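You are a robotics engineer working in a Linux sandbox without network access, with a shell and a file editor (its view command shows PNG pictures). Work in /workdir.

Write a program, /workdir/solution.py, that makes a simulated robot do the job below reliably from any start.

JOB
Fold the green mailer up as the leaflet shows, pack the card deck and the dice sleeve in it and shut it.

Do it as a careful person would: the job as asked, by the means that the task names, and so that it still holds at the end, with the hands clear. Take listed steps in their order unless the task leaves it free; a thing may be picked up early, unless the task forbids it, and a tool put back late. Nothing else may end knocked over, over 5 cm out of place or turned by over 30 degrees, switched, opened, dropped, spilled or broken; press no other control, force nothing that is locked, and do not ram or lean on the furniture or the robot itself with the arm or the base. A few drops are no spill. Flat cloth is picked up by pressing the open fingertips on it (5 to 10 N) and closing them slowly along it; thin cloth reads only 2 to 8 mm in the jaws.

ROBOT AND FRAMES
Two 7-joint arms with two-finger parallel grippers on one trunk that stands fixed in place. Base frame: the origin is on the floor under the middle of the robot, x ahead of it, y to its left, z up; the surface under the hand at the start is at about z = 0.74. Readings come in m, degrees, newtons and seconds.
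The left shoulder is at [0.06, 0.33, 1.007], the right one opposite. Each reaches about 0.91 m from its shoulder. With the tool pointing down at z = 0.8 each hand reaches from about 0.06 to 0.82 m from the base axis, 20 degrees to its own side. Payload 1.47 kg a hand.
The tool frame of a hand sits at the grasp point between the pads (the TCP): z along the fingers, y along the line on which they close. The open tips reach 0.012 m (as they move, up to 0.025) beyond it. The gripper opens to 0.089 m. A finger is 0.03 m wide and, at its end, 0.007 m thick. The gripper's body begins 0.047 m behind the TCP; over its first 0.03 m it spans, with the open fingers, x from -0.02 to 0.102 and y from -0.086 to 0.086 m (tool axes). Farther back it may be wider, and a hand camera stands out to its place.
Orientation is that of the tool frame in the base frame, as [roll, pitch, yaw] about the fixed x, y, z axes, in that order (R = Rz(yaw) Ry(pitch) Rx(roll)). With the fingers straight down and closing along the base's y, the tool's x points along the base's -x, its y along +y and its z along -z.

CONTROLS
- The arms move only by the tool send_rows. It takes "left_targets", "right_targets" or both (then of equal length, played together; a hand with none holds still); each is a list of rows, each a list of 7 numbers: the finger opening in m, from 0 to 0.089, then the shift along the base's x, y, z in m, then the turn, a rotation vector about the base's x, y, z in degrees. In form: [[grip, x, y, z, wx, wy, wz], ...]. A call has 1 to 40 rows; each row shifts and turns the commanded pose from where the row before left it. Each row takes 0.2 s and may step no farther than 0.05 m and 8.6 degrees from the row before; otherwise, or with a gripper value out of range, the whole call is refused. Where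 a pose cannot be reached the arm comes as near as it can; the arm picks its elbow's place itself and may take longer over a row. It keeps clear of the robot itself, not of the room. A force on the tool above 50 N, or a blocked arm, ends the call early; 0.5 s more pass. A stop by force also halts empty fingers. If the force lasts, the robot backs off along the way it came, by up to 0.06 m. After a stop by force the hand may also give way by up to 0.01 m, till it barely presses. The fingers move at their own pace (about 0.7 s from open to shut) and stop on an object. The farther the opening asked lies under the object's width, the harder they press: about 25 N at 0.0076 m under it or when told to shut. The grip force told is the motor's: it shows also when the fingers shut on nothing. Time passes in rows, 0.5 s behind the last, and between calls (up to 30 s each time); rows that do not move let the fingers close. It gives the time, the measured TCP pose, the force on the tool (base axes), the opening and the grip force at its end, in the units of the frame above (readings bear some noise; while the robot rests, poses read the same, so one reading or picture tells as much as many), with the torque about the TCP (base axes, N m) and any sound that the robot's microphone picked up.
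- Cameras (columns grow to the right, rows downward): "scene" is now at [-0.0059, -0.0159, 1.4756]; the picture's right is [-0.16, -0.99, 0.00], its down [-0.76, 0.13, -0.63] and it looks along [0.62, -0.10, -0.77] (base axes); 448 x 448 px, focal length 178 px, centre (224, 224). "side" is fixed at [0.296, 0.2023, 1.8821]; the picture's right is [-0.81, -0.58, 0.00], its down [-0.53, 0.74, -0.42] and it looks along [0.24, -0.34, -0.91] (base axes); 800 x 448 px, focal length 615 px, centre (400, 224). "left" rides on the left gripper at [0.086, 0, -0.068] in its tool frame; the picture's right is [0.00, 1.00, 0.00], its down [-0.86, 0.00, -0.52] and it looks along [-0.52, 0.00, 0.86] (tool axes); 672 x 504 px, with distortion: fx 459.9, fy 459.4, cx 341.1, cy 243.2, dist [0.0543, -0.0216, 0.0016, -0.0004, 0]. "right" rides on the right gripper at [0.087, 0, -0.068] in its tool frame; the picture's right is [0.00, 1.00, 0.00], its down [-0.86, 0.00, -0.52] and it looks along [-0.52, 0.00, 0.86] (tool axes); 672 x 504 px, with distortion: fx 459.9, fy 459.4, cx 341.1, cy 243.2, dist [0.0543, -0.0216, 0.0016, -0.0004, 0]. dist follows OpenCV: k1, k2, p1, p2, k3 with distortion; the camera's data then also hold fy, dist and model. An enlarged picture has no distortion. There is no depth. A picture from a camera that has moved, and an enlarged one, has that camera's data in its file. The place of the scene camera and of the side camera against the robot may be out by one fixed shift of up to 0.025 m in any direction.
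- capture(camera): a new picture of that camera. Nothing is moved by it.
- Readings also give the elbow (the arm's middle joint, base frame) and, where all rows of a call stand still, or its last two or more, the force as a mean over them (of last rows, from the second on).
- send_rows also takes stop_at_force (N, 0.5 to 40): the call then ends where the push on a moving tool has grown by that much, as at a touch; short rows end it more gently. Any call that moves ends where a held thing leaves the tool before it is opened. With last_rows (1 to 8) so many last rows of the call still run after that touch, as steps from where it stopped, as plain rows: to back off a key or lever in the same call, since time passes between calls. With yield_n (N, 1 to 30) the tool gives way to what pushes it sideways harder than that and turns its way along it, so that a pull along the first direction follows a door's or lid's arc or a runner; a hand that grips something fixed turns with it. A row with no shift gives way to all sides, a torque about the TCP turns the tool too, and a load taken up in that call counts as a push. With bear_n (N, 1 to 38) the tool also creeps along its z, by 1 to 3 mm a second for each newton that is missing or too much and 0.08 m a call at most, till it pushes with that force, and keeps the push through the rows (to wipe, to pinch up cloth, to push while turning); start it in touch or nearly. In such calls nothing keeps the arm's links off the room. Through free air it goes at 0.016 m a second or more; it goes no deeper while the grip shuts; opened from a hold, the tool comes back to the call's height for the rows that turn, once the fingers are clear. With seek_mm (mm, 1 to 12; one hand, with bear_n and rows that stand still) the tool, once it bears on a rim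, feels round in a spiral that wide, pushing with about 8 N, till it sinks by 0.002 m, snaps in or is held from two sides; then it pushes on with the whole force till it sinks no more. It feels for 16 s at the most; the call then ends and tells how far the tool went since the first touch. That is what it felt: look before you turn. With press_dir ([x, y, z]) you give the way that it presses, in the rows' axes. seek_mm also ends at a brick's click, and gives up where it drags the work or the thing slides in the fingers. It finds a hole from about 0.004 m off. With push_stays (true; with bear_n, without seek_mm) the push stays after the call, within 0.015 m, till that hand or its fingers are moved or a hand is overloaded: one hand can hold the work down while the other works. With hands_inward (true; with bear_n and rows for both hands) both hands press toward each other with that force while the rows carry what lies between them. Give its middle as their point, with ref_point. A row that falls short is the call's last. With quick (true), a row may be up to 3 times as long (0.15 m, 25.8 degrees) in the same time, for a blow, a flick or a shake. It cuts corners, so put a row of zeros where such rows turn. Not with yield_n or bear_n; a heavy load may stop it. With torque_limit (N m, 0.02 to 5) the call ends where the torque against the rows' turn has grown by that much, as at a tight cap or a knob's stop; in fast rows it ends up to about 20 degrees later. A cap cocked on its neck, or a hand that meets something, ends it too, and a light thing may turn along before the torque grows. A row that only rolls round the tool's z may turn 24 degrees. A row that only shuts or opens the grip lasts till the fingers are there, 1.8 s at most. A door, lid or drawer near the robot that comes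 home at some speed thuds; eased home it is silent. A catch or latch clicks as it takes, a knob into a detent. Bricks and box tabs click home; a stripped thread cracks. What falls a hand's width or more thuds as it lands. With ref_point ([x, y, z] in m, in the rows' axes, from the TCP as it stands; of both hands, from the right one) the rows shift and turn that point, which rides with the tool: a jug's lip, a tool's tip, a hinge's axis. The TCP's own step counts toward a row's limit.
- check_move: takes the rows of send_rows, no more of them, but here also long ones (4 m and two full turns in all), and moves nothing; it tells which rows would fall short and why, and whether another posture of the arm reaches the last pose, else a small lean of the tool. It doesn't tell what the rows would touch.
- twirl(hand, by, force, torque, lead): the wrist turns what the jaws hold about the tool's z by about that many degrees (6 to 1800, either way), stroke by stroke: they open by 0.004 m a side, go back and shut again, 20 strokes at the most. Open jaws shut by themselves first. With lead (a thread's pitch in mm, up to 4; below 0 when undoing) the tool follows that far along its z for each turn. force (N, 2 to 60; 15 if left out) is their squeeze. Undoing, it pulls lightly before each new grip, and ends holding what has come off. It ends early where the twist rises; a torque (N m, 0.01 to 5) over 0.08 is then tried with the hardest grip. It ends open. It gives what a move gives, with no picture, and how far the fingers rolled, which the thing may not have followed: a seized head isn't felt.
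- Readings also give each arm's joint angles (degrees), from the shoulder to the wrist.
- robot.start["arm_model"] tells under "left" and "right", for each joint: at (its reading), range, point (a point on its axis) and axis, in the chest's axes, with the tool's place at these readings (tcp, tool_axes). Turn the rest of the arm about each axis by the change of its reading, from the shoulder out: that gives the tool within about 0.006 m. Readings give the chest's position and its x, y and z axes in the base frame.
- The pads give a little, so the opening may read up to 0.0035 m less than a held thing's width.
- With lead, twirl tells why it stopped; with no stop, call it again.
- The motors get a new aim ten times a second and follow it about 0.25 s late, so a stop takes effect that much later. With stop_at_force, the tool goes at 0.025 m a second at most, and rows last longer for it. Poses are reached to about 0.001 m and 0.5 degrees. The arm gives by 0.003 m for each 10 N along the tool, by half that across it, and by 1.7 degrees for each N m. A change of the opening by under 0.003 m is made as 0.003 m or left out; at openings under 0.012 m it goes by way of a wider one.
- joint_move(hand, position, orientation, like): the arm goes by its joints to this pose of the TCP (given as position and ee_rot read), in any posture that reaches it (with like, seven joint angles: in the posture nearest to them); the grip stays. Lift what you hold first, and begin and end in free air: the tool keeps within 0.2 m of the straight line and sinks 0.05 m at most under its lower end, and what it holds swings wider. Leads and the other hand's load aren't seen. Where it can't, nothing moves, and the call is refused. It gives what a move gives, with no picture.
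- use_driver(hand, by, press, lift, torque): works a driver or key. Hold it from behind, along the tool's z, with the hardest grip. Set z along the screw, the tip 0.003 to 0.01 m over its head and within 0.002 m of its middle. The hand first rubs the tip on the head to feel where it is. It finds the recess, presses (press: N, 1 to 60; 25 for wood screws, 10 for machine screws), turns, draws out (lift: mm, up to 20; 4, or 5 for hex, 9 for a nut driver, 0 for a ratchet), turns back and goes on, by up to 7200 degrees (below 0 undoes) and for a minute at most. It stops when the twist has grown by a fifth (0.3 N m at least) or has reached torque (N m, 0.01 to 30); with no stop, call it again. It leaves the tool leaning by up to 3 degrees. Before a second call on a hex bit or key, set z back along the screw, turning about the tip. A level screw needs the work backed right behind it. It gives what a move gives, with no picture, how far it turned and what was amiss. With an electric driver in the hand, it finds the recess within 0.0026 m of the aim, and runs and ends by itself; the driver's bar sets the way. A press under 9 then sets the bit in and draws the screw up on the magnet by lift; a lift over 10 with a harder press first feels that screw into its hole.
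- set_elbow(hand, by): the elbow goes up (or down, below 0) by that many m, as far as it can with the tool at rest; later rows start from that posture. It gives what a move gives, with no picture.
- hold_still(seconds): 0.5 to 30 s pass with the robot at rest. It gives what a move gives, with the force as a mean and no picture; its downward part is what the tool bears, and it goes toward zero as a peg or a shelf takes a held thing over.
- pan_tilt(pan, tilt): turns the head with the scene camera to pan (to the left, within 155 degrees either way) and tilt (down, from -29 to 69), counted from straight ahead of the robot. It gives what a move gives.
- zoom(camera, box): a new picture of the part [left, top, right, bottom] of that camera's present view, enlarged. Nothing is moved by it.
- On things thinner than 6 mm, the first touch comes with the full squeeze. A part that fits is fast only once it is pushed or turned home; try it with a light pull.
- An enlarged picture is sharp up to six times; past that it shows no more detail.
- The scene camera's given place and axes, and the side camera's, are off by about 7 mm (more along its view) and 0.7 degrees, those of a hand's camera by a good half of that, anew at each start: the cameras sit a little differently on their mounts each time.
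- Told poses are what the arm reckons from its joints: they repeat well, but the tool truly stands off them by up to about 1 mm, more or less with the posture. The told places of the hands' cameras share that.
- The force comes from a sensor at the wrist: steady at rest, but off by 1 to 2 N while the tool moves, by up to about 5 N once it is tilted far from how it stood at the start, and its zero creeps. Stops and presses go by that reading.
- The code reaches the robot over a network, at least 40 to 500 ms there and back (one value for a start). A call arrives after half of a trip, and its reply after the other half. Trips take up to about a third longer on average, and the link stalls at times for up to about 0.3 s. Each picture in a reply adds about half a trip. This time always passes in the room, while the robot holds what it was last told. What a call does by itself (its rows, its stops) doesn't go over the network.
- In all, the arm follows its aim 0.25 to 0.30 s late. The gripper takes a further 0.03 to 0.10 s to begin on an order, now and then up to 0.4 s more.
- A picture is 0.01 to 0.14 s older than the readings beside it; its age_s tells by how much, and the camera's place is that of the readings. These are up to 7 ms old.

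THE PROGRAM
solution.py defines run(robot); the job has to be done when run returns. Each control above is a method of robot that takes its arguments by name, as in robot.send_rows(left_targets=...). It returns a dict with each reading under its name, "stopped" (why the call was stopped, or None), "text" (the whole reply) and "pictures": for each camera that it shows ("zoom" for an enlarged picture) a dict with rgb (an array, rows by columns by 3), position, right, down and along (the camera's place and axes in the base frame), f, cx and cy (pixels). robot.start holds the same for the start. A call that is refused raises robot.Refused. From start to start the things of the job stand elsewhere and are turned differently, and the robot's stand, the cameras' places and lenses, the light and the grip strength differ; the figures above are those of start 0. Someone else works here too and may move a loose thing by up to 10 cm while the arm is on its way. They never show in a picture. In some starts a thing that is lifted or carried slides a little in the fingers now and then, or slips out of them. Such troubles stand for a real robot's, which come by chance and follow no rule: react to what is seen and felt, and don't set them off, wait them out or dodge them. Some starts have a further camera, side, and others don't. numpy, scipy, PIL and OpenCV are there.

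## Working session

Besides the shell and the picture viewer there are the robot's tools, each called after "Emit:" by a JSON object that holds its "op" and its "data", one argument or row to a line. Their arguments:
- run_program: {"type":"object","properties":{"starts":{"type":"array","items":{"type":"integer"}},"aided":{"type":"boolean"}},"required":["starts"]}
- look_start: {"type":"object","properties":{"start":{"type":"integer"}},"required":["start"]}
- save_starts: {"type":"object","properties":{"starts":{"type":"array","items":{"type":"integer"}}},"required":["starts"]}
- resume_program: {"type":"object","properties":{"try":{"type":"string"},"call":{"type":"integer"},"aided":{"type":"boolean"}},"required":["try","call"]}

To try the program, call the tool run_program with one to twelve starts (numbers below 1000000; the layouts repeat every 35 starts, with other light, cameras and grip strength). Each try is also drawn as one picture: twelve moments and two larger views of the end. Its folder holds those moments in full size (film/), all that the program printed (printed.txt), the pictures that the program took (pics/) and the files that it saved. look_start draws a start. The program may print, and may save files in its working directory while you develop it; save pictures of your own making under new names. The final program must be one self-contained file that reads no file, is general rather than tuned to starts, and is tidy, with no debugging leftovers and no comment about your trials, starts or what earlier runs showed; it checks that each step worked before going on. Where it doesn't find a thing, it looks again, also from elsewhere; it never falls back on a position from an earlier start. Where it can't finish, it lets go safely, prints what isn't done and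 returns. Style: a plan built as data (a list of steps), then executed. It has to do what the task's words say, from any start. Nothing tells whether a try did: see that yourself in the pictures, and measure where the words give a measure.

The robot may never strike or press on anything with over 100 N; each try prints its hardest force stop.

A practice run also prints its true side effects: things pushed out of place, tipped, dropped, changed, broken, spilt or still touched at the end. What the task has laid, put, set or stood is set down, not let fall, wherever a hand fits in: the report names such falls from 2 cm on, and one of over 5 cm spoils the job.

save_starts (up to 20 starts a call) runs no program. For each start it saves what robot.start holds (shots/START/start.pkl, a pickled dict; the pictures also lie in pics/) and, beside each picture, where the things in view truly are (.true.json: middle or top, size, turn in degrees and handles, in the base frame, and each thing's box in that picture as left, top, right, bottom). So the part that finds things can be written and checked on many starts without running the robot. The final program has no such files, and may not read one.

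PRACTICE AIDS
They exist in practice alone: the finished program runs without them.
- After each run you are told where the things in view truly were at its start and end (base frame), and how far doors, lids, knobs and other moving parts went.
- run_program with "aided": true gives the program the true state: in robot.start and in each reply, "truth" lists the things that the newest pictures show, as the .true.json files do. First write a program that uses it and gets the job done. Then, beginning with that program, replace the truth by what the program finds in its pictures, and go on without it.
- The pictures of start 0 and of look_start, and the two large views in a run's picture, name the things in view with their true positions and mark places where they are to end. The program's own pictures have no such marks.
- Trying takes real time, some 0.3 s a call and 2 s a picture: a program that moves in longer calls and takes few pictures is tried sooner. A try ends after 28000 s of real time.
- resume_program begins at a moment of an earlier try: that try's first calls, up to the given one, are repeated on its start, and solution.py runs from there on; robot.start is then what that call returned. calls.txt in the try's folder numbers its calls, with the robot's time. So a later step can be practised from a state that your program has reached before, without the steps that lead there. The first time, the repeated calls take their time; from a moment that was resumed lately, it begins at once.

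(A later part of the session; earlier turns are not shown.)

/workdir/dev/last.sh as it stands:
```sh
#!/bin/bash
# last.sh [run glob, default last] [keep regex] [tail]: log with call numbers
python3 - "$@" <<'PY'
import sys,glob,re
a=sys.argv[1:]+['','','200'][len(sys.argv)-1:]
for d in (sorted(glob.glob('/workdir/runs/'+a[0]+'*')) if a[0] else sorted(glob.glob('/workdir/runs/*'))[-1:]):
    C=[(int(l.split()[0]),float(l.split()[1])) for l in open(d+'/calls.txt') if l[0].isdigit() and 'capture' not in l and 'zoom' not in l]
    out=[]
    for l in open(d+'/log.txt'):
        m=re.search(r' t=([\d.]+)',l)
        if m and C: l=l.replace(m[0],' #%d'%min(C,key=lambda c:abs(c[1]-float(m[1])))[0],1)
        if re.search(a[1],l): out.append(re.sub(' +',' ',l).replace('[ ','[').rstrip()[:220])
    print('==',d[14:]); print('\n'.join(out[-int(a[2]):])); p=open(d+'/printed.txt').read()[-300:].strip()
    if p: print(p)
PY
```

Emit:
{"op": "run_program", "data": {
  "starts": [0,2,4,12,13,14,15,16],
  "aided": true
}}

```text
start 0: the program ran to its end; ended at 1157 s after 609 calls; force stops 0; side effects: none; picture: runs/052_start0/film.png
truly, at the start (base frame, m): green mailer middle [0.528, -0.086, 0.741], turned -117.0 degrees; card deck middle [0.695, 0.146, 0.749], turned 143.0 degrees; green mailer inside top [0.532, -0.088, 0.742], turned -117.0 degrees; dice sleeve middle [0.56, -0.461, 0.751], turned 1.0 degrees; green mailer right inner wall middle [0.443, -0.254, 0.741], turned to 0.0 degrees (shut 90.0, open 0.0); green mailer right wall top middle [0.458, -0.224, 0.741], turned to 0.0 degrees (shut 90.0, open 0.0); green mailer right outer wall middle [0.473, -0.195, 0.741], turned to -0.0 degrees (shut 90.0, open 0.0); green mailer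 right front ear middle [0.404, -0.148, 0.741], turned to -0.0 degrees (shut 90.0, open 0.0); green mailer right back ear middle [0.551, -0.223, 0.741], turned to 0.0 degrees (shut 90.0, open 0.0); green mailer front wall middle [0.453, -0.048, 0.741], turned to 0.0 degrees (shut 90.0, open 0.0); green mailer right lid wing middle [0.631, -0.257, 0.741], turned to 0.0 degrees (shut 90.0, open 0.0); green mailer back wall middle [0.604, -0.125, 0.741], turned to -0.0 degrees (shut 90.0, open 0.0)
truly, at the end (base frame, m): green mailer middle [0.52, 0.004, 0.741], turned -91.0 degrees; card deck middle [0.523, 0.001, 0.751], turned 88.0 degrees; green mailer inside top [0.524, 0.004, 0.742], turned -91.0 degrees; dice sleeve middle [0.505, 0.008, 0.772], turned 88.0 degrees; green mailer right wall top middle [0.518, -0.084, 0.803], turned to 89.5 degrees (shut 90.0, open 0.0); green mailer left wall top middle [0.522, 0.093, 0.803], turned to 88.7 degrees (shut 90.0, open 0.0); green mailer right outer wall middle [0.518, -0.087, 0.772], turned to 89.6 degrees (shut 90.0, open 0.0); green mailer left outer wall middle [0.522, 0.095, 0.772], turned to 89.6 degrees (shut 90.0, open 0.0); green mailer right inner wall middle [0.518, -0.082, 0.773], turned to 90.3 degrees (shut 90.0, open 0.0); green mailer left inner wall middle [0.522, 0.091, 0.773], turned to 91.3 degrees (shut 90.0, open 0.0); green mailer right back ear middle [0.547, -0.085, 0.77], turned to 89.5 degrees (shut 90.0, open 0.0); green mailer left front ear middle [0.492, 0.094, 0.771], turned to 89.5 degrees (shut 90.0, open 0.0); green mailer right lid wing middle [0.518, -0.073, 0.778], turned to 103.2 degrees (shut 90.0, open 0.0); green mailer left lid wing middle [0.522, 0.082, 0.778], turned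 to 102.2 degrees (shut 90.0, open 0.0); green mailer right front ear middle [0.487, -0.083, 0.771], turned to 89.6 degrees (shut 90.0, open 0.0); green mailer left back ear middle [0.551, 0.092, 0.77], turned to 89.5 degrees (shut 90.0, open 0.0)
truly, parts that move: green mailer right inner wall turns from 90 (shut) to 0 (open) degrees: 0 at the start, 0 to 94.8 on the way, 90.3 at the end; green mailer right wall top turns from 90 (shut) to 0 (open) degrees: 0 at the start, 0 to 103 on the way, 89.5 at the end; green mailer right outer wall turns from 90 (shut) to 0 (open) degrees: -0 at the start, -0 to 90.4 on the way, 89.6 at the end; green mailer right front ear turns from 90 (shut) to 0 (open) degrees: -0 at the start, -10 to 167 on the way, 89.6 at the end; green mailer right back ear turns from 90 (shut) to 0 (open) degrees: 0 at the start, -35 to 152.9 on the way, 89.5 at the end; green mailer front wall turns from 90 (shut) to 0 (open) degrees: 0 at the start, 0 to 145.8 on the way, 89.2 at the end; green mailer right lid wing turns from 90 (shut) to 0 (open) degrees: 0 at the start, 0 to 172 on the way, 103.2 at the end; green mailer back wall turns from 90 (shut) to 0 (open) degrees: -0 at the start, -0.7 to 145.9 on the way, 91.2 at the end

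start 2: the program ran to its end; ended at 1304 s after 598 calls; force stops 0; side effects: none; picture: runs/052_start2/film.png
truly, at the start (base frame, m): green mailer middle [0.598, -0.132, 0.741], turned -119.0 degrees; card deck middle [0.743, 0.091, 0.751], turned 124.0 degrees; green mailer inside top [0.601, -0.134, 0.742], turned -119.0 degrees; dice sleeve middle [0.735, -0.438, 0.751], turned -151.0 degrees
truly, at the end (base frame, m): green mailer middle [0.514, 0.005, 0.741], turned -90.0 degrees; card deck middle [0.516, 0.005, 0.751], turned -90.0 degrees; green mailer inside top [0.518, 0.005, 0.742], turned -90.0 degrees; dice sleeve middle [0.499, 0.008, 0.772], turned -90.0 degrees; green mailer right wall top middle [0.514, -0.083, 0.803], turned to 88.5 degrees (shut 90.0, open 0.0); green mailer left wall top middle [0.515, 0.094, 0.803], turned to 88.6 degrees (shut 90.0, open 0.0); green mailer right outer wall middle [0.514, -0.086, 0.772], turned to 89.6 degrees (shut 90.0, open 0.0); green mailer left outer wall middle [0.515, 0.096, 0.772], turned to 89.6 degrees (shut 90.0, open 0.0); green mailer right inner wall middle [0.514, -0.081, 0.773], turned to 91.3 degrees (shut 90.0, open 0.0); green mailer right lid wing middle [0.514, -0.072, 0.778], turned to 103.2 degrees (shut 90.0, open 0.0); green mailer left inner wall middle [0.515, 0.091, 0.773], turned to 90.8 degrees (shut 90.0, open 0.0); green mailer right back ear middle [0.543, -0.083, 0.77], turned to 89.5 degrees (shut 90.0, open 0.0); green mailer right front ear middle [0.484, -0.083, 0.771], turned to 89.9 degrees (shut 90.0, open 0.0); green mailer left front ear middle [0.484, 0.094, 0.771], turned to 89.5 degrees (shut 90.0, open 0.0); green mailer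 left lid wing middle [0.515, 0.083, 0.778], turned to 102.4 degrees (shut 90.0, open 0.0); green mailer left back ear middle [0.544, 0.094, 0.77], turned to 89.5 degrees (shut 90.0, open 0.0)
truly, parts that move: green mailer right inner wall turns from 90 (shut) to 0 (open) degrees: 0 at the start, 0 to 96.1 on the way, 91.3 at the end; green mailer right wall top turns from 90 (shut) to 0 (open) degrees: 0 at the start, 0 to 103.3 on the way, 88.5 at the end; green mailer right outer wall turns from 90 (shut) to 0 (open) degrees: -0 at the start, -0 to 90.4 on the way, 89.6 at the end; green mailer right back ear turns from 90 (shut) to 0 (open) degrees: 0 at the start, -34.6 to 153.4 on the way, 89.5 at the end; green mailer right front ear turns from 90 (shut) to 0 (open) degrees: -0 at the start, -9.8 to 170.9 on the way, 89.9 at the end; green mailer right lid wing turns from 90 (shut) to 0 (open) degrees: 0 at the start, 0 to 172 on the way, 103.2 at the end; green mailer back wall turns from 90 (shut) to 0 (open) degrees: 0 at the start, -0.6 to 144.9 on the way, 90.9 at the end; green mailer front wall turns from 90 (shut) to 0 (open) degrees: -0 at the start, -0 to 145.8 on the way, 89.3 at the end

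start 4: the program ran to its end; ended at 1245 s after 625 calls; force stops 0; side effects: dice sleeve was let fall 3 cm into its place; picture: runs/052_start4/film.png
truly, at the start (base frame, m): green mailer middle [0.574, 0.037, 0.741], turned -148.0 degrees; card deck middle [0.614, 0.297, 0.749], turned 94.0 degrees; green mailer inside top [0.576, 0.034, 0.742], turned -148.0 degrees; dice sleeve middle [0.623, -0.313, 0.751], turned 34.0 degrees; green mailer right inner wall middle [0.415, -0.063, 0.741], turned to 0.0 degrees (shut 90.0, open 0.0); green mailer right back ear middle [0.523, -0.093, 0.741], turned to 0.0 degrees (shut 90.0, open 0.0); green mailer right wall top middle [0.443, -0.045, 0.741], turned to 0.0 degrees (shut 90.0, open 0.0); green mailer right outer wall middle [0.471, -0.028, 0.741], turned to -0.0 degrees (shut 90.0, open 0.0); green mailer front wall middle [0.529, 0.108, 0.741], turned to 0.0 degrees (shut 90.0, open 0.0); green mailer right front ear middle [0.435, 0.048, 0.741], turned to -0.0 degrees (shut 90.0, open 0.0); green mailer right lid wing middle [0.574, -0.162, 0.741], turned to 0.0 degrees (shut 90.0, open 0.0); green mailer left front ear middle [0.625, 0.167, 0.741], turned to -0.0 degrees (shut 90.0, open 0.0); green mailer back wall middle [0.619, -0.035, 0.741], turned to -0.0 degrees (shut 90.0, open 0.0); green mailer lid middle [0.663, -0.105, 0.741], turned to -0.0 degrees (shut 90.0, open 0.0); green mailer left outer wall middle [0.677, 0.102, 0.741], turned to -0.0 degrees (shut 90.0, open 0.0); green mailer tuck flap middle [0.706, -0.173, 0.741], turned to -0.0 degrees (shut 90.0, open 0.0)
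truly, at the end (base frame, m): green mailer middle [0.521, 0.006, 0.741], turned -91.0 degrees; card deck middle [0.523, 0.004, 0.751], turned -92.0 degrees; green mailer inside top [0.525, 0.006, 0.742], turned -91.0 degrees; dice sleeve middle [0.499, -0.022, 0.772], turned 76.0 degrees; green mailer left lid wing middle [0.555, 0.086, 0.857], turned to 93.3 degrees (shut 90.0, open 0.0); green mailer right lid wing middle [0.551, -0.072, 0.857], turned to 103.5 degrees (shut 90.0, open 0.0); green mailer tuck flap middle [0.574, 0.005, 0.935], turned to 6.2 degrees (shut 90.0, open 0.0); green mailer right wall top middle [0.519, -0.083, 0.803], turned to 89.6 degrees (shut 90.0, open 0.0); green mailer left wall top middle [0.524, 0.095, 0.803], turned to 89.9 degrees (shut 90.0, open 0.0); green mailer right outer wall middle [0.519, -0.085, 0.772], turned to 89.6 degrees (shut 90.0, open 0.0); green mailer left outer wall middle [0.524, 0.097, 0.772], turned to 89.6 degrees (shut 90.0, open 0.0); green mailer right inner wall middle [0.519, -0.08, 0.773], turned to 90.3 degrees (shut 90.0, open 0.0); green mailer left inner wall middle [0.523, 0.092, 0.773], turned to 90.2 degrees (shut 90.0, open 0.0); green mailer right back ear middle [0.549, -0.083, 0.77], turned to 89.5 degrees (shut 90.0, open 0.0); green mailer left front ear middle [0.494, 0.095, 0.77], turned to 89.5 degrees (shut 90.0, open 0.0); green mailer left back ear middle [0.554, 0.094, 0.77], turned to 89.5 degrees (shut 90.0, open 0.0)
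truly, parts that move: green mailer right inner wall turns from 90 (shut) to 0 (open) degrees: 0 at the start, 0 to 106.5 on the way, 90.3 at the end; green mailer right back ear turns from 90 (shut) to 0 (open) degrees: 0 at the start, -34.5 to 156 on the way, 89.5 at the end; green mailer right wall top turns from 90 (shut) to 0 (open) degrees: 0 at the start, 0 to 103.3 on the way, 89.6 at the end; green mailer right outer wall turns from 90 (shut) to 0 (open) degrees: -0 at the start, -0 to 90.5 on the way, 89.6 at the end; green mailer front wall turns from 90 (shut) to 0 (open) degrees: 0 at the start, 0 to 145.8 on the way, 90.5 at the end; green mailer right front ear turns from 90 (shut) to 0 (open) degrees: -0 at the start, -9.9 to 166.3 on the way, 89.5 at the end; green mailer right lid wing turns from 90 (shut) to 0 (open) degrees: 0 at the start, 0 to 172 on the way, 103.5 at the end; green mailer left front ear turns from 90 (shut) to 0 (open) degrees: -0 at the start, -9.9 to 165 on the way, 89.5 at the end

start 12: the program ran to its end; ended at 1013 s after 583 calls; force stops 0; side effects: none; picture: runs/052_start12/film.png
truly, at the start (base frame, m): green mailer middle [0.583, -0.095, 0.741], turned -51.0 degrees; card deck middle [0.514, 0.188, 0.749], turned -112.0 degrees; green mailer inside top [0.586, -0.093, 0.742], turned -51.0 degrees; dice sleeve middle [0.513, -0.497, 0.751], turned 154.0 degrees; green mailer left inner wall middle [0.466, 0.052, 0.741], turned to 0.0 degrees (shut 90.0, open 0.0); green mailer left wall top middle [0.486, 0.026, 0.741], turned to 0.0 degrees (shut 90.0, open 0.0); green mailer left outer wall middle [0.507, 0.0, 0.741], turned to -0.0 degrees (shut 90.0, open 0.0); green mailer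 left back ear middle [0.578, 0.044, 0.741], turned to 0.0 degrees (shut 90.0, open 0.0); green mailer left front ear middle [0.449, -0.059, 0.741], turned to -0.0 degrees (shut 90.0, open 0.0); green mailer left lid wing middle [0.649, 0.093, 0.741], turned to 0.0 degrees (shut 90.0, open 0.0); green mailer back wall middle [0.649, -0.042, 0.741], turned to -0.0 degrees (shut 90.0, open 0.0); green mailer front wall middle [0.518, -0.148, 0.741], turned to 0.0 degrees (shut 90.0, open 0.0); green mailer right front ear middle [0.588, -0.234, 0.741], turned to -0.0 degrees (shut 90.0, open 0.0); green mailer lid middle [0.714, 0.01, 0.741], turned to -0.0 degrees (shut 90.0, open 0.0); green mailer right outer wall middle [0.659, -0.19, 0.741], turned to -0.0 degrees (shut 90.0, open 0.0); green mailer tuck flap middle [0.777, 0.06, 0.741], turned to -0.0 degrees (shut 90.0, open 0.0)
truly, at the end (base frame, m): green mailer middle [0.555, 0.007, 0.741], turned -108.0 degrees; card deck middle [0.556, 0.009, 0.751], turned 72.0 degrees; green mailer inside top [0.559, 0.006, 0.742], turned -108.0 degrees; dice sleeve middle [0.541, 0.012, 0.772], turned -108.0 degrees; green mailer right lid wing middle [0.562, -0.077, 0.857], turned to 103.4 degrees (shut 90.0, open 0.0); green mailer left lid wing middle [0.611, 0.071, 0.857], turned to 98.9 degrees (shut 90.0, open 0.0); green mailer tuck flap middle [0.587, -0.004, 0.925], turned to 53.2 degrees (shut 90.0, open 0.0); green mailer right wall top middle [0.527, -0.077, 0.803], turned to 92.2 degrees (shut 90.0, open 0.0); green mailer left wall top middle [0.583, 0.091, 0.803], turned to 89.3 degrees (shut 90.0, open 0.0); green mailer right back ear middle [0.556, -0.087, 0.771], turned to 89.5 degrees (shut 90.0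, open 0.0); green mailer left front ear middle [0.555, 0.1, 0.77], turned to 89.5 degrees (shut 90.0, open 0.0); green mailer lid middle [0.608, -0.011, 0.855], turned to -0.1 degrees (shut 90.0, open 0.0); green mailer right outer wall middle [0.526, -0.08, 0.772], turned to 89.6 degrees (shut 90.0, open 0.0); green mailer right inner wall middle [0.528, -0.075, 0.772], turned to 87.8 degrees (shut 90.0, open 0.0); green mailer left outer wall middle [0.584, 0.093, 0.772], turned to 89.6 degrees (shut 90.0, open 0.0); green mailer left inner wall middle [0.582, 0.089, 0.773], turned to 90.6 degrees (shut 90.0, open 0.0)
truly, parts that move: green mailer left inner wall turns from 90 (shut) to 0 (open) degrees: 0 at the start, 0 to 106.3 on the way, 90.6 at the end; green mailer left wall top turns from 90 (shut) to 0 (open) degrees: 0 at the start, 0 to 103.8 on the way, 89.3 at the end; green mailer left outer wall turns from 90 (shut) to 0 (open) degrees: -0 at the start, -0 to 90.4 on the way, 89.6 at the end; green mailer left back ear turns from 90 (shut) to 0 (open) degrees: 0 at the start, -1.2 to 154.2 on the way, 89.5 at the end; green mailer left front ear turns from 90 (shut) to 0 (open) degrees: -0 at the start, -10.1 to 167.3 on the way, 89.5 at the end; green mailer left lid wing turns from 90 (shut) to 0 (open) degrees: 0 at the start, 0 to 172 on the way, 98.9 at the end; green mailer back wall turns from 90 (shut) to 0 (open) degrees: -0 at the start, -0.9 to 145.4 on the way, 89.1 at the end; green mailer front wall turns from 90 (shut) to 0 (open) degrees: 0 at the start, 0 to 145.9 on the way, 90.2 at the end

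start 13: the program ran to its end; ended at 1047 s after 534 calls; force stops 0; side effects: none; picture: runs/052_start13/film.png
truly, at the start (base frame, m): green mailer middle [0.477, 0.025, 0.741], turned -73.0 degrees; card deck middle [0.431, 0.448, 0.749], turned -7.0 degrees; green mailer inside top [0.481, 0.026, 0.742], turned -73.0 degrees; dice sleeve middle [0.485, -0.284, 0.751], turned -112.0 degrees; green mailer right inner wall middle [0.532, -0.155, 0.741], turned to 0.0 degrees (shut 90.0, open 0.0); green mailer left wall top middle [0.432, 0.173, 0.741], turned to 0.0 degrees (shut 90.0, open 0.0); green mailer left inner wall middle [0.423, 0.205, 0.741], turned to 0.0 degrees (shut 90.0, open 0.0); green mailer left outer wall middle [0.442, 0.142, 0.741], turned to -0.0 degrees (shut 90.0, open 0.0); green mailer right wall top middle [0.522, -0.124, 0.741], turned to 0.0 degrees (shut 90.0, open 0.0); green mailer left front ear middle [0.365, 0.108, 0.741], turned to -0.0 degrees (shut 90.0, open 0.0); green mailer left back ear middle [0.524, 0.156, 0.741], turned to 0.0 degrees (shut 90.0, open 0.0); green mailer right outer wall middle [0.512, -0.092, 0.741], turned to -0.0 degrees (shut 90.0, open 0.0); green mailer right back ear middle [0.589, -0.058, 0.741], turned to 0.0 degrees (shut 90.0, open 0.0); green mailer right lid wing middle [0.669, -0.028, 0.741], turned to 0.0 degrees (shut 90.0, open 0.0); green mailer right front ear middle [0.43, -0.106, 0.741], turned to -0.0 degrees (shut 90.0, open 0.0); green mailer left lid wing middle [0.608, 0.175, 0.741], turned to 0.0 degrees (shut 90.0, open 0.0)
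truly, at the end (base frame, m): green mailer middle [0.512, 0.003, 0.741], turned -91.0 degrees; card deck middle [0.513, 0.001, 0.751], turned -90.0 degrees; green mailer inside top [0.516, 0.003, 0.742], turned -91.0 degrees; dice sleeve middle [0.5, 0.008, 0.772], turned -91.0 degrees; green mailer left wall top middle [0.513, 0.091, 0.803], turned to 91.2 degrees (shut 90.0, open 0.0); green mailer right wall top middle [0.511, -0.086, 0.803], turned to 90.7 degrees (shut 90.0, open 0.0); green mailer left outer wall middle [0.513, 0.094, 0.772], turned to 89.6 degrees (shut 90.0, open 0.0); green mailer right outer wall middle [0.511, -0.088, 0.772], turned to 89.6 degrees (shut 90.0, open 0.0); green mailer left inner wall middle [0.513, 0.089, 0.772], turned to 88.9 degrees (shut 90.0, open 0.0); green mailer right inner wall middle [0.511, -0.084, 0.772], turned to 89.3 degrees (shut 90.0, open 0.0); green mailer left lid wing middle [0.513, 0.081, 0.778], turned to 99.1 degrees (shut 90.0, open 0.0); green mailer left front ear middle [0.483, 0.092, 0.771], turned to 89.5 degrees (shut 90.0, open 0.0); green mailer right front ear middle [0.481, -0.086, 0.771], turned to 89.6 degrees (shut 90.0, open 0.0); green mailer right back ear middle [0.541, -0.086, 0.77], turned to 89.5 degrees (shut 90.0, open 0.0); green mailer left back ear middle [0.542, 0.091, 0.77], turned to 89.5 degrees (shut 90.0, open 0.0); green mailer right lid wing middle [0.511, -0.075, 0.778], turned to 103.2 degrees (shut 90.0, open 0.0)
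truly, parts that move: green mailer right inner wall turns from 90 (shut) to 0 (open) degrees: 0 at the start, 0 to 107.3 on the way, 89.3 at the end; green mailer left wall top turns from 90 (shut) to 0 (open) degrees: 0 at the start, 0 to 103.4 on the way, 91.2 at the end; green mailer left inner wall turns from 90 (shut) to 0 (open) degrees: 0 at the start, 0 to 106.7 on the way, 88.9 at the end; green mailer left outer wall turns from 90 (shut) to 0 (open) degrees: -0 at the start, -0 to 90.4 on the way, 89.6 at the end; green mailer right wall top turns from 90 (shut) to 0 (open) degrees: 0 at the start, 0 to 103.6 on the way, 90.7 at the end; green mailer left front ear turns from 90 (shut) to 0 (open) degrees: -0 at the start, -10.2 to 166.6 on the way, 89.5 at the end; green mailer left back ear turns from 90 (shut) to 0 (open) degrees: 0 at the start, -1.2 to 152.9 on the way, 89.5 at the end; green mailer right outer wall turns from 90 (shut) to 0 (open) degrees: -0 at the start, -0 to 90.4 on the way, 89.6 at the end

start 14: the program ran to its end; ended at 950 s after 532 calls; force stops 0; side effects: none; picture: runs/052_start14/film.png
truly, at the start (base frame, m): green mailer middle [0.551, -0.084, 0.741], turned -94.0 degrees; card deck middle [0.714, 0.327, 0.749], turned -145.0 degrees; green mailer inside top [0.555, -0.084, 0.742], turned -94.0 degrees; dice sleeve middle [0.578, -0.368, 0.751], turned -149.0 degrees; green mailer right front ear middle [0.461, -0.19, 0.741], turned to -0.0 degrees (shut 90.0, open 0.0); green mailer right outer wall middle [0.543, -0.206, 0.741], turned to -0.0 degrees (shut 90.0, open 0.0); green mailer right wall top middle [0.541, -0.239, 0.741], turned to 0.0 degrees (shut 90.0, open 0.0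); green mailer right inner wall middle [0.538, -0.272, 0.741], turned to 0.0 degrees (shut 90.0, open 0.0); green mailer front wall middle [0.467, -0.078, 0.741], turned to 0.0 degrees (shut 90.0, open 0.0); green mailer right back ear middle [0.626, -0.201, 0.741], turned to 0.0 degrees (shut 90.0, open 0.0); green mailer back wall middle [0.635, -0.09, 0.741], turned to -0.0 degrees (shut 90.0, open 0.0); green mailer left front ear middle [0.476, 0.033, 0.741], turned to -0.0 degrees (shut 90.0, open 0.0); green mailer right lid wing middle [0.712, -0.201, 0.741], turned to 0.0 degrees (shut 90.0, open 0.0); green mailer left outer wall middle [0.559, 0.038, 0.741], turned to -0.0 degrees (shut 90.0, open 0.0); green mailer lid middle [0.719, -0.095, 0.741], turned to -0.0 degrees (shut 90.0, open 0.0); green mailer left back ear middle [0.641, 0.022, 0.741], turned to 0.0 degrees (shut 90.0, open 0.0)
truly, at the end (base frame, m): green mailer middle [0.513, 0.003, 0.741], turned -90.0 degrees; card deck middle [0.517, 0.005, 0.751], turned 89.0 degrees; green mailer inside top [0.517, 0.003, 0.742], turned -90.0 degrees; dice sleeve middle [0.504, 0.006, 0.772], turned -91.0 degrees; green mailer left wall top middle [0.514, 0.092, 0.803], turned to 88.1 degrees (shut 90.0, open 0.0); green mailer right wall top middle [0.513, -0.085, 0.803], turned to 90.2 degrees (shut 90.0, open 0.0); green mailer left outer wall middle [0.514, 0.094, 0.772], turned to 89.6 degrees (shut 90.0, open 0.0); green mailer right outer wall middle [0.513, -0.088, 0.772], turned to 89.6 degrees (shut 90.0, open 0.0); green mailer left inner wall middle [0.514, 0.089, 0.773], turned to 91.2 degrees (shut 90.0, open 0.0); green mailer right inner wall middle [0.513, -0.083, 0.773], turned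 to 89.9 degrees (shut 90.0, open 0.0); green mailer left lid wing middle [0.514, 0.082, 0.778], turned to 98.7 degrees (shut 90.0, open 0.0); green mailer left front ear middle [0.483, 0.092, 0.771], turned to 89.5 degrees (shut 90.0, open 0.0); green mailer left back ear middle [0.543, 0.092, 0.77], turned to 89.5 degrees (shut 90.0, open 0.0); green mailer right front ear middle [0.483, -0.085, 0.771], turned to 89.5 degrees (shut 90.0, open 0.0); green mailer right lid wing middle [0.513, -0.074, 0.778], turned to 103.2 degrees (shut 90.0, open 0.0); green mailer right back ear middle [0.542, -0.085, 0.77], turned to 89.5 degrees (shut 90.0, open 0.0)
truly, parts that move: green mailer right front ear turns from 90 (shut) to 0 (open) degrees: -0 at the start, -10 to 166.4 on the way, 89.5 at the end; green mailer right outer wall turns from 90 (shut) to 0 (open) degrees: -0 at the start, -0 to 90.4 on the way, 89.6 at the end; green mailer right wall top turns from 90 (shut) to 0 (open) degrees: 0 at the start, 0 to 103.6 on the way, 90.2 at the end; green mailer right inner wall turns from 90 (shut) to 0 (open) degrees: 0 at the start, 0 to 106.5 on the way, 89.9 at the end; green mailer front wall turns from 90 (shut) to 0 (open) degrees: 0 at the start, 0 to 145.8 on the way, 89.4 at the end; green mailer right back ear turns from 90 (shut) to 0 (open) degrees: 0 at the start, -35.1 to 153.3 on the way, 89.5 at the end; green mailer back wall turns from 90 (shut) to 0 (open) degrees: -0 at the start, -0.7 to 145.5 on the way, 90.9 at the end; green mailer left front ear turns from 90 (shut) to 0 (open) degrees: -0 at the start, -10 to 166.1 on the way, 89.5 at the end

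start 15: the program ran to its end; ended at 1464 s after 648 calls; force stops 0; side effects: none; picture: runs/052_start15/film.png
truly, at the start (base frame, m): green mailer middle [0.556, -0.149, 0.741], turned -67.0 degrees; card deck middle [0.612, 0.212, 0.749], turned -138.0 degrees; green mailer inside top [0.56, -0.148, 0.742], turned -67.0 degrees; dice sleeve middle [0.535, -0.488, 0.751], turned -164.0 degrees; green mailer left inner wall middle [0.484, 0.024, 0.741], turned to 0.0 degrees (shut 90.0, open 0.0); green mailer left wall top middle [0.496, -0.006, 0.741], turned to 0.0 degrees (shut 90.0, open 0.0); green mailer left outer wall middle [0.509, -0.037, 0.741], turned to -0.0 degrees (shut 90.0, open 0.0); green mailer left front ear middle [0.436, -0.078, 0.741], turned to -0.0 degrees (shut 90.0, open 0.0); green mailer left back ear middle [0.589, -0.014, 0.741], turned to 0.0 degrees (shut 90.0, open 0.0); green mailer right front ear middle [0.523, -0.285, 0.741], turned to -0.0 degrees (shut 90.0, open 0.0); green mailer right inner wall middle [0.629, -0.323, 0.741], turned to 0.0 degrees (shut 90.0, open 0.0); green mailer right wall top middle [0.616, -0.293, 0.741], turned to 0.0 degrees (shut 90.0, open 0.0); green mailer right outer wall middle [0.603, -0.262, 0.741], turned to -0.0 degrees (shut 90.0, open 0.0); green mailer left lid wing middle [0.671, 0.013, 0.741], turned to 0.0 degrees (shut 90.0, open 0.0); green mailer front wall middle [0.478, -0.182, 0.741], turned to 0.0 degrees (shut 90.0, open 0.0); green mailer back wall middle [0.634, -0.117, 0.741], turned to -0.0 degrees (shut 90.0, open 0.0)
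truly, at the end (base frame, m): green mailer middle [0.515, 0.008, 0.741], turned -92.0 degrees; card deck middle [0.514, 0.007, 0.751], turned 90.0 degrees; green mailer inside top [0.519, 0.008, 0.742], turned -92.0 degrees; dice sleeve middle [0.501, 0.007, 0.772], turned -91.0 degrees; green mailer left wall top middle [0.518, 0.097, 0.803], turned to 87.7 degrees (shut 90.0, open 0.0); green mailer right wall top middle [0.512, -0.081, 0.803], turned to 88.9 degrees (shut 90.0, open 0.0); green mailer left outer wall middle [0.518, 0.099, 0.772], turned to 89.6 degrees (shut 90.0, open 0.0); green mailer right outer wall middle [0.512, -0.083, 0.772], turned to 89.6 degrees (shut 90.0, open 0.0); green mailer left inner wall middle [0.518, 0.094, 0.773], turned to 92.0 degrees (shut 90.0, open 0.0); green mailer left front ear middle [0.487, 0.097, 0.771], turned to 89.5 degrees (shut 90.0, open 0.0); green mailer right inner wall middle [0.512, -0.078, 0.773], turned to 90.8 degrees (shut 90.0, open 0.0); green mailer right back ear middle [0.542, -0.082, 0.77], turned to 89.5 degrees (shut 90.0, open 0.0); green mailer left lid wing middle [0.517, 0.085, 0.778], turned to 102.5 degrees (shut 90.0, open 0.0); green mailer right lid wing middle [0.512, -0.069, 0.778], turned to 103.2 degrees (shut 90.0, open 0.0); green mailer left back ear middle [0.547, 0.095, 0.77], turned to 89.5 degrees (shut 90.0, open 0.0); green mailer lid middle [0.515, 0.008, 0.801], turned to 91.0 degrees (shut 90.0, open 0.0)
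truly, parts that move: green mailer left inner wall turns from 90 (shut) to 0 (open) degrees: 0 at the start, 0 to 104.3 on the way, 92 at the end; green mailer left wall top turns from 90 (shut) to 0 (open) degrees: 0 at the start, 0 to 103.8 on the way, 87.7 at the end; green mailer left outer wall turns from 90 (shut) to 0 (open) degrees: -0 at the start, -0 to 90.4 on the way, 89.6 at the end; green mailer left front ear turns from 90 (shut) to 0 (open) degrees: -0 at the start, -10.1 to 167.5 on the way, 89.5 at the end; green mailer left back ear turns from 90 (shut) to 0 (open) degrees: 0 at the start, -1.1 to 153.1 on the way, 89.5 at the end; green mailer right front ear turns from 90 (shut) to 0 (open) degrees: -0 at the start, -10.1 to 166.6 on the way, 89.7 at the end; green mailer right inner wall turns from 90 (shut) to 0 (open) degrees: 0 at the start, 0 to 94.2 on the way, 90.8 at the end; green mailer right wall top turns from 90 (shut) to 0 (open) degrees: 0 at the start, 0 to 103.7 on the way, 88.9 at the end

start 16: the program ran to its end; ended at 1226 s after 609 calls; force stops 0; side effects: none; picture: runs/052_start16/film.png
truly, at the start (base frame, m): green mailer middle [0.539, -0.043, 0.741], turned -111.0 degrees; card deck middle [0.637, 0.353, 0.749], turned 168.0 degrees; green mailer inside top [0.543, -0.045, 0.742], turned -111.0 degrees; dice sleeve middle [0.576, -0.44, 0.751], turned 151.0 degrees; green mailer left inner wall middle [0.608, 0.132, 0.741], turned to 0.0 degrees (shut 90.0, open 0.0); green mailer left wall top middle [0.596, 0.101, 0.741], turned to 0.0 degrees (shut 90.0, open 0.0); green mailer right inner wall middle [0.47, -0.219, 0.741], turned to 0.0 degrees (shut 90.0, open 0.0); green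 mailer right back ear middle [0.575, -0.178, 0.741], turned to 0.0 degrees (shut 90.0, open 0.0); green mailer right wall top middle [0.482, -0.188, 0.741], turned to 0.0 degrees (shut 90.0, open 0.0); green mailer left outer wall middle [0.584, 0.07, 0.741], turned to -0.0 degrees (shut 90.0, open 0.0); green mailer right lid wing middle [0.657, -0.204, 0.741], turned to 0.0 degrees (shut 90.0, open 0.0); green mailer right outer wall middle [0.494, -0.157, 0.741], turned to -0.0 degrees (shut 90.0, open 0.0); green mailer left front ear middle [0.503, 0.091, 0.741], turned to -0.0 degrees (shut 90.0, open 0.0); green mailer left back ear middle [0.657, 0.03, 0.741], turned to 0.0 degrees (shut 90.0, open 0.0); green mailer right front ear middle [0.421, -0.117, 0.741], turned to -0.0 degrees (shut 90.0, open 0.0); green mailer back wall middle [0.618, -0.074, 0.741], turned to -0.0 degrees (shut 90.0, open 0.0)
truly, at the end (base frame, m): green mailer middle [0.512, 0.071, 0.741], turned -113.0 degrees; card deck middle [0.532, 0.404, 0.749], turned 168.0 degrees; green mailer inside top [0.516, 0.07, 0.742], turned -113.0 degrees; dice sleeve middle [0.576, -0.44, 0.751], turned 151.0 degrees; green mailer right lid wing middle [0.522, -0.048, 0.856], turned to 0.1 degrees (shut 90.0, open 0.0); green mailer tuck flap middle [0.565, 0.049, 0.936], turned to -0.0 degrees (shut 90.0, open 0.0); green mailer left lid wing middle [0.604, 0.147, 0.856], turned to 0.8 degrees (shut 90.0, open 0.0); green mailer right wall top middle [0.477, -0.01, 0.803], turned to 89.9 degrees (shut 90.0, open 0.0); green mailer left wall top middle [0.546, 0.153, 0.803], turned to 96.6 degrees (shut 90.0, open 0.0); green mailer lid middle [0.563, 0.05, 0.855], turned to -1.4 degrees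 (shut 90.0, open 0.0); green mailer right back ear middle [0.505, -0.022, 0.771], turned to 89.5 degrees (shut 90.0, open 0.0); green mailer left front ear middle [0.519, 0.165, 0.77], turned to 89.5 degrees (shut 90.0, open 0.0); green mailer right outer wall middle [0.477, -0.012, 0.772], turned to 89.6 degrees (shut 90.0, open 0.0); green mailer left outer wall middle [0.547, 0.155, 0.772], turned to 89.6 degrees (shut 90.0, open 0.0); green mailer right inner wall middle [0.478, -0.008, 0.773], turned to 90.5 degrees (shut 90.0, open 0.0); green mailer left inner wall middle [0.546, 0.151, 0.772], turned to 83.6 degrees (shut 90.0, open 0.0)
truly, parts that move: green mailer left inner wall turns from 90 (shut) to 0 (open) degrees: 0 at the start, 0 to 93 on the way, 83.6 at the end; green mailer left wall top turns from 90 (shut) to 0 (open) degrees: 0 at the start, 0 to 103.7 on the way, 96.6 at the end; green mailer right inner wall turns from 90 (shut) to 0 (open) degrees: 0 at the start, 0 to 106.5 on the way, 90.5 at the end; green mailer right back ear turns from 90 (shut) to 0 (open) degrees: 0 at the start, -34.7 to 155.6 on the way, 89.5 at the end; green mailer right wall top turns from 90 (shut) to 0 (open) degrees: 0 at the start, 0 to 103.5 on the way, 89.9 at the end; green mailer left outer wall turns from 90 (shut) to 0 (open) degrees: -0 at the start, -0 to 90.4 on the way, 89.6 at the end; green mailer right lid wing turns from 90 (shut) to 0 (open) degrees: 0 at the start, 0 to 0.2 on the way, 0.1 at the end; green mailer right outer wall turns from 90 (shut) to 0 (open) degrees: -0 at the start, -0 to 90.4 on the way, 89.6 at the end
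```

```bash
cd /workdir; dev/last.sh 052 'Could|MOVED|mailer is|Not done|INdice|agree' 12 | sed 's/|. e=.*dbox/ dbox/' | cut -c1-150
```

```text
== 052_start0
 agree confirm:723<hold_side<roll_side:986 v43 0.80
 agree confirm:723<hold_front<put_at<roll_side:985 v47 0.77
set_down:1134<fetch<pack:1208 #442  dbox=-1,1,0,1 INdice=1,-12,31,-1,0
squeeze_wing<fold_flaps:1272 #463  dbox=-1,0,0,1 INcard=4,3,11,0,0 INdice=-31,-12,30,6,7 wR=76
Could not fold the wings and the tuck: a crease stands at 0 degrees
pinch:646<take<settle<pack<fold_flaps:1269 #516  dbox=-0,0,0,0 INdice=-31,-14,32,5,10 wL=99
set_down:1134<settle<pack<fold_flaps:1269 #521  dbox=1,0,0,0 INdice=-3,-15,31,-1,0 wR=104 wL=99 tu=3
fold_tuck<fold_flaps:1277 #554  dbox=-3,-0,4,-3 INcard=4,3,14,0,4 INdice=-3,-12,36,0,4 wR=172 tu=76
fold_tuck<fold_flaps:1277 #555  dbox=-0,3,0,-3 INcard=4,3,10,0,0 INdice=-3,-14,31,0,0 wR=172 tu=83
The mailer is folded, packed and shut.
== 052_start12
 agree confirm:723<hold_front<put_at<roll_side:985 v46 0.84
set_down:1134<fetch<pack:1208 #440  dbox=1,1,0,-0 INdice=-0,-14,31,0,0
Could not fold the wings and the tuck: a crease stands at 6 degrees
fold_tuck<fold_flaps:1277 #534  dbox=-0,0,2,-2 INcard=-1,1,13,0,2 INdice=-1,-13,34,0,2 wR=172 tu=63 wL=95
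fold_tuck<fold_flaps:1277 #535  dbox=9,0,0,-5 INdice=-1,-13,31,-1,0 wR=172 tu=85 li=-4 wL=95
Could not fold the wings and the tuck: the left hand shut to 0.0 mm and missed its hold
 agree confirm:723<hold_front<fold_flaps:1271 v74 0.40
Could not fold the wings and the tuck: the mailer has moved
swing:388<hold_front<put_at<fold_flaps:1270 #577  dbox=12,-1,0,-8 INdice=-0,-16,31,0,0 wL=99 tu=67 wR=103
 agree confirm:723<hold_front<put_at<fold_flaps:1270 v77 0.45
Could not fold the wings and the tuck: the mailer has moved
Not done: fold the wings and the tuck; shut the lid; press the lid home
== 052_start13
 agree confirm:723<hold_side<roll_side:986 v40 0.75
 agree confirm:723<hold_front<put_at<roll_side:985 v44 0.76
set_down:1134<fetch<pack:1208 #425  dbox=1,0,0,0 INdice=-1,-14,31,0,0
swing:388<squeeze_wing<fold_flaps:1272 #443  dbox=0,0,0,0 INcard=3,0,11,2,0 INdice=-31,-14,30,7,11
pinch:646<take<settle<fold_flaps:1276 #464  dbox=-1,-1,0,-1 INdice=-32,-16,32,4,13 wR=172
set_down:1134<settle<fold_flaps:1276 #469  dbox=-1,0,0,-1 INdice=-4,-13,31,1,0 wR=172
The mailer is folded, packed and shut.
== 052_start14
set_down:1134<fetch<pack:1208 #440  dbox=0,0,0,0 INdice=-2,-13,31,0,0
fold_tuck<fold_flaps:1277 #476  dbox=1,4,0,-5 INcard=-1,4,10,-1,0 INdice=-2,-9,31,-1,0 wR=172 tu=84
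The mailer is folded, packed and shut.
== 052_start15
 agree confirm:723<hold_side<roll_side:986 v44 0.76
 agree confirm:723<hold_front<put_at<roll_side:985 v48 0.74
Could not pack the card deck: the card deck slipped out
Could not pack the dice sleeve: the dice sleeve slipped out
set_down:1134<fetch<pack:1208 #498  dbox=1,0,0,0 INdice=-0,-14,31,0,0
Could not fold the wings and the tuck: a crease stands at 24 degrees
The mailer is folded, packed and shut.
== 052_start16
Could not roll in the left side wall: the tabs did not click into their slots
Could not roll in the left side wall: the tabs did not click into their slots
Could not roll in the left side wall: the tabs did not click into their slots
Could not roll in the left side wall: the tabs did not click into their slots
Not done: roll in the left side wall; pack the card deck; pack the dice sleeve; fold the wings and the tuck; shut the lid; press the lid home
== 052_start2
set_down:1134<fetch<pack:1208 #448  dbox=0,-1,0,0 INdice=-2,-15,31,0,0
Could not fold the wings and the tuck: a crease stands at 6 degrees
The mailer is folded, packed and shut.
== 052_start4
pinch:646<squeeze_wing<fold_flaps:1272 #475  dbox=-0,0,0,0 INcard=3,3,11,1,0 INdice=-31,-14,30,9,9 wR=172
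fold_tuck<fold_flaps:1277 #485  dbox=-1,1,0,-3 INdice=-31,-16,29,10,20 wR=172 tu=-12 li=-4
Could not fold the wings and the tuck: a crease stands at 2 degrees
pinch:646<take<settle<pack<fold_flaps:1269 #525  dbox=-0,-0,0,-1 INdice=-32,-17,31,6,19 wL=99
set_down:1134<settle<pack<fold_flaps:1269 #530  dbox=-0,1,0,-1 INdice=-1,-14,31,0,0 wR=104 wL=99
squeeze_wing<fold_flaps:1278 #574  dbox=2,1,0,-1 INcard=2,2,10,-1,0 INdice=30,-13,31,-12,0 wR=172 wL=120
Could not fold the wings and the tuck: a crease stands at 6 degrees
pinch:646<take<settle<pack<fold_flaps:1269 #602  dbox=0,-0,0,-0 INdice=30,-15,32,-12,7 wR=104
Could not fold the wings and the tuck: the dice sleeve slipped out
relieve<stand_clear:734 #605  dbox=0,-0,0,-0 INdice=28,-21,31,-12,0 wR=104 wL=93 tu=6
Could not fold the wings and the tuck: the fingers came down on the dice sleeve
Not done: fold the wings and the tuck; shut the lid; press the lid home
```

```bash
cd /workdir; for s in 0 2; do dev/last.sh 052_start$s '' 400 | awk '/STEP 13/{n++} n==1' | grep -E 'look|item|fold_tuck|settle' | head -14 | cut -c1-150; done; dev/last.sh 052_start14 '' 400 | awk '/STEP 13/{n++} n==1' | grep -E 'look|item|fold_tuck|settle' | head -14 | cut -c1-150
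```

```text
 item dice in_tray:1155 v64 True s=2.57 q=0.88 err=-0.9,8.3,-0.0
 item dice in_tray:1155 v64 True s=2.76 q=1.00 err=0.2,-1.6,-0.0
 item dice in_tray:1155 v64 True s=2.57 q=0.88 err=-0.9,8.3,-0.0
 item dice in_tray:1155 v64 True s=2.76 q=1.00 err=0.2,-1.6,-0.0
 look fold_flaps:1276 v66 q=0.87 err=2.4,0.1,0.6 fr=88/91 ba=88/90 li=3/-0
 item dice in_tray:1155 v66 True s=2.93 q=0.96 err=0.9,-17.1,-1.1
 item dice in_tray:1155 v66 True s=2.85 q=0.93 err=1.6,-2.9,-0.9
fold_tuck<fold_flaps:1277 #476 |l e=-4,-2,1 F=-7,1,4 g=5.6 dbox=1,-0,0,-4 wR=172 tu=-5 li=-4
fold_tuck<fold_flaps:1277 #477 |l e=9,1,24 F=8,4,26 g=2.8 dbox=-2,-1,0,-1 wR=172 tu=-3 li=7
fold_tuck<fold_flaps:1277 #478 |l e=0,0,0 F=1,0,0 g=36.8 dbox=1,1,0,-2 tu=3 wR=172
fold_tuck<fold_flaps:1277 #479 |l e=1,-1,7 F=0,1,8 g=32.8 dbox=-0,1,0,-2 wR=172
fold_tuck<fold_flaps:1277 #480 |l e=3,-1,12 F=1,1,14 g=28.0 dbox=-0,1,0,-2 tu=-3 wR=172
fold_tuck<fold_flaps:1277 #481 |l e=0,0,-1 F=1,0,0 g=34.0 dbox=1,1,0,-2 wR=172 tu=3
 look v68 q=0.96 err=1.4,0.1,-0.0 fr=91/90 ba=88/90 tu=0/3 wL=100/99 wR=102/104
 item dice in_tray:1155 v65 True s=2.51 q=0.76 err=-1.5,18.3,-0.2
 item dice in_tray:1155 v65 True s=2.72 q=1.00 err=-0.2,-0.3,-0.1
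 item dice in_tray:1155 v65 True s=2.51 q=0.76 err=-1.5,18.3,-0.2
 item dice in_tray:1155 v65 True s=2.72 q=1.00 err=-0.2,-0.3,-0.1
 look fold_flaps:1276 v67 q=0.86 err=1.7,0.7,1.7 fr=88/91 ba=89/90
 item dice in_tray:1155 v67 True s=2.69 q=0.84 err=-1.5,-16.3,0.2
 item dice in_tray:1155 v67 True s=2.73 q=1.00 err=0.1,-0.9,-0.0
fold_tuck<fold_flaps:1277 #482 |l e=-3,0,4 F=-5,3,8 g=6.4 dbox=-1,1,0,-4 wR=172 tu=-9 li=-4
fold_tuck<fold_flaps:1277 #483 |l e=11,1,31 F=6,6,36 g=2.9 dbox=-2,-2,0,-2 wR=172 li=6
fold_tuck<fold_flaps:1277 #484 |l e=0,1,0 F=0,0,0 g=36.8 dbox=-1,0,0,-3 tu=7 wR=172
fold_tuck<fold_flaps:1277 #485 |l e=2,0,7 F=-1,2,9 g=32.8 dbox=-1,0,0,-3 tu=5 wR=172
fold_tuck<fold_flaps:1277 #486 |l e=3,0,12 F=-1,3,16 g=27.9 dbox=-1,0,0,-3 tu=4 wR=172
fold_tuck<fold_flaps:1277 #487 |l e=0,0,0 F=0,0,0 g=34.1 dbox=-2,0,0,-3 wR=172 tu=8
 look v69 q=0.97 err=-0.3,0.3,-0.2 fr=91/91 ba=88/90 tu=6/8 wL=98/100 wR=102/104
 item dice in_tray:1155 v61 True s=2.60 q=0.90 err=-1.7,9.3,-0.4
 item dice in_tray:1155 v61 True s=2.80 q=1.00 err=-0.5,-1.1,-0.1
 item dice in_tray:1155 v61 True s=2.60 q=0.90 err=-1.7,9.3,-0.4
 item dice in_tray:1155 v61 True s=2.80 q=1.00 err=-0.5,-1.1,-0.1
 look fold_flaps:1276 v63 q=0.88 err=1.3,0.8,1.4 fr=88/90 ba=88/90
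 item dice in_tray:1155 v63 True s=2.68 q=0.95 err=-1.3,-17.9,0.4
 item dice in_tray:1155 v63 True s=2.73 q=1.00 err=-0.2,-0.2,0.1
fold_tuck<fold_flaps:1277 #474 |l e=3,-1,9 F=4,-2,10 g=12.7 dbox=-1,0,0,-1 wR=172 tu=-39
fold_tuck<fold_flaps:1277 #476 |l e=1,0,1 F=0,0,2 g=0.0 dbox=1,4,0,-5 INcard=-1,4,10,-1,0 INdice=-2,-9,31,-1,0 wR=172 tu=84
fold_tuck<fold_flaps:1277 #477 |l e=0,0,1 F=-1,1,2 g=37.2 dbox=1,4,0,-5 wR=172 tu=84
fold_tuck<fold_flaps:1277 #478 |l e=0,0,1 F=-1,0,2 g=33.1 dbox=2,4,0,-4 wR=172 tu=122
fold_tuck<fold_flaps:1277 #479 |l e=0,0,1 F=-1,0,2 g=28.1 dbox=2,3,0,-4 wR=172 tu=132
fold_tuck<fold_flaps:1277 #480 |l e=0,0,1 F=0,0,0 g=34.1 dbox=3,3,0,-4 wR=172 tu=70
 look v65 q=0.97 err=-0.2,0.5,-0.3 fr=90/90 ba=88/90 tu=68/70 wL=98/99 wR=102/104
```

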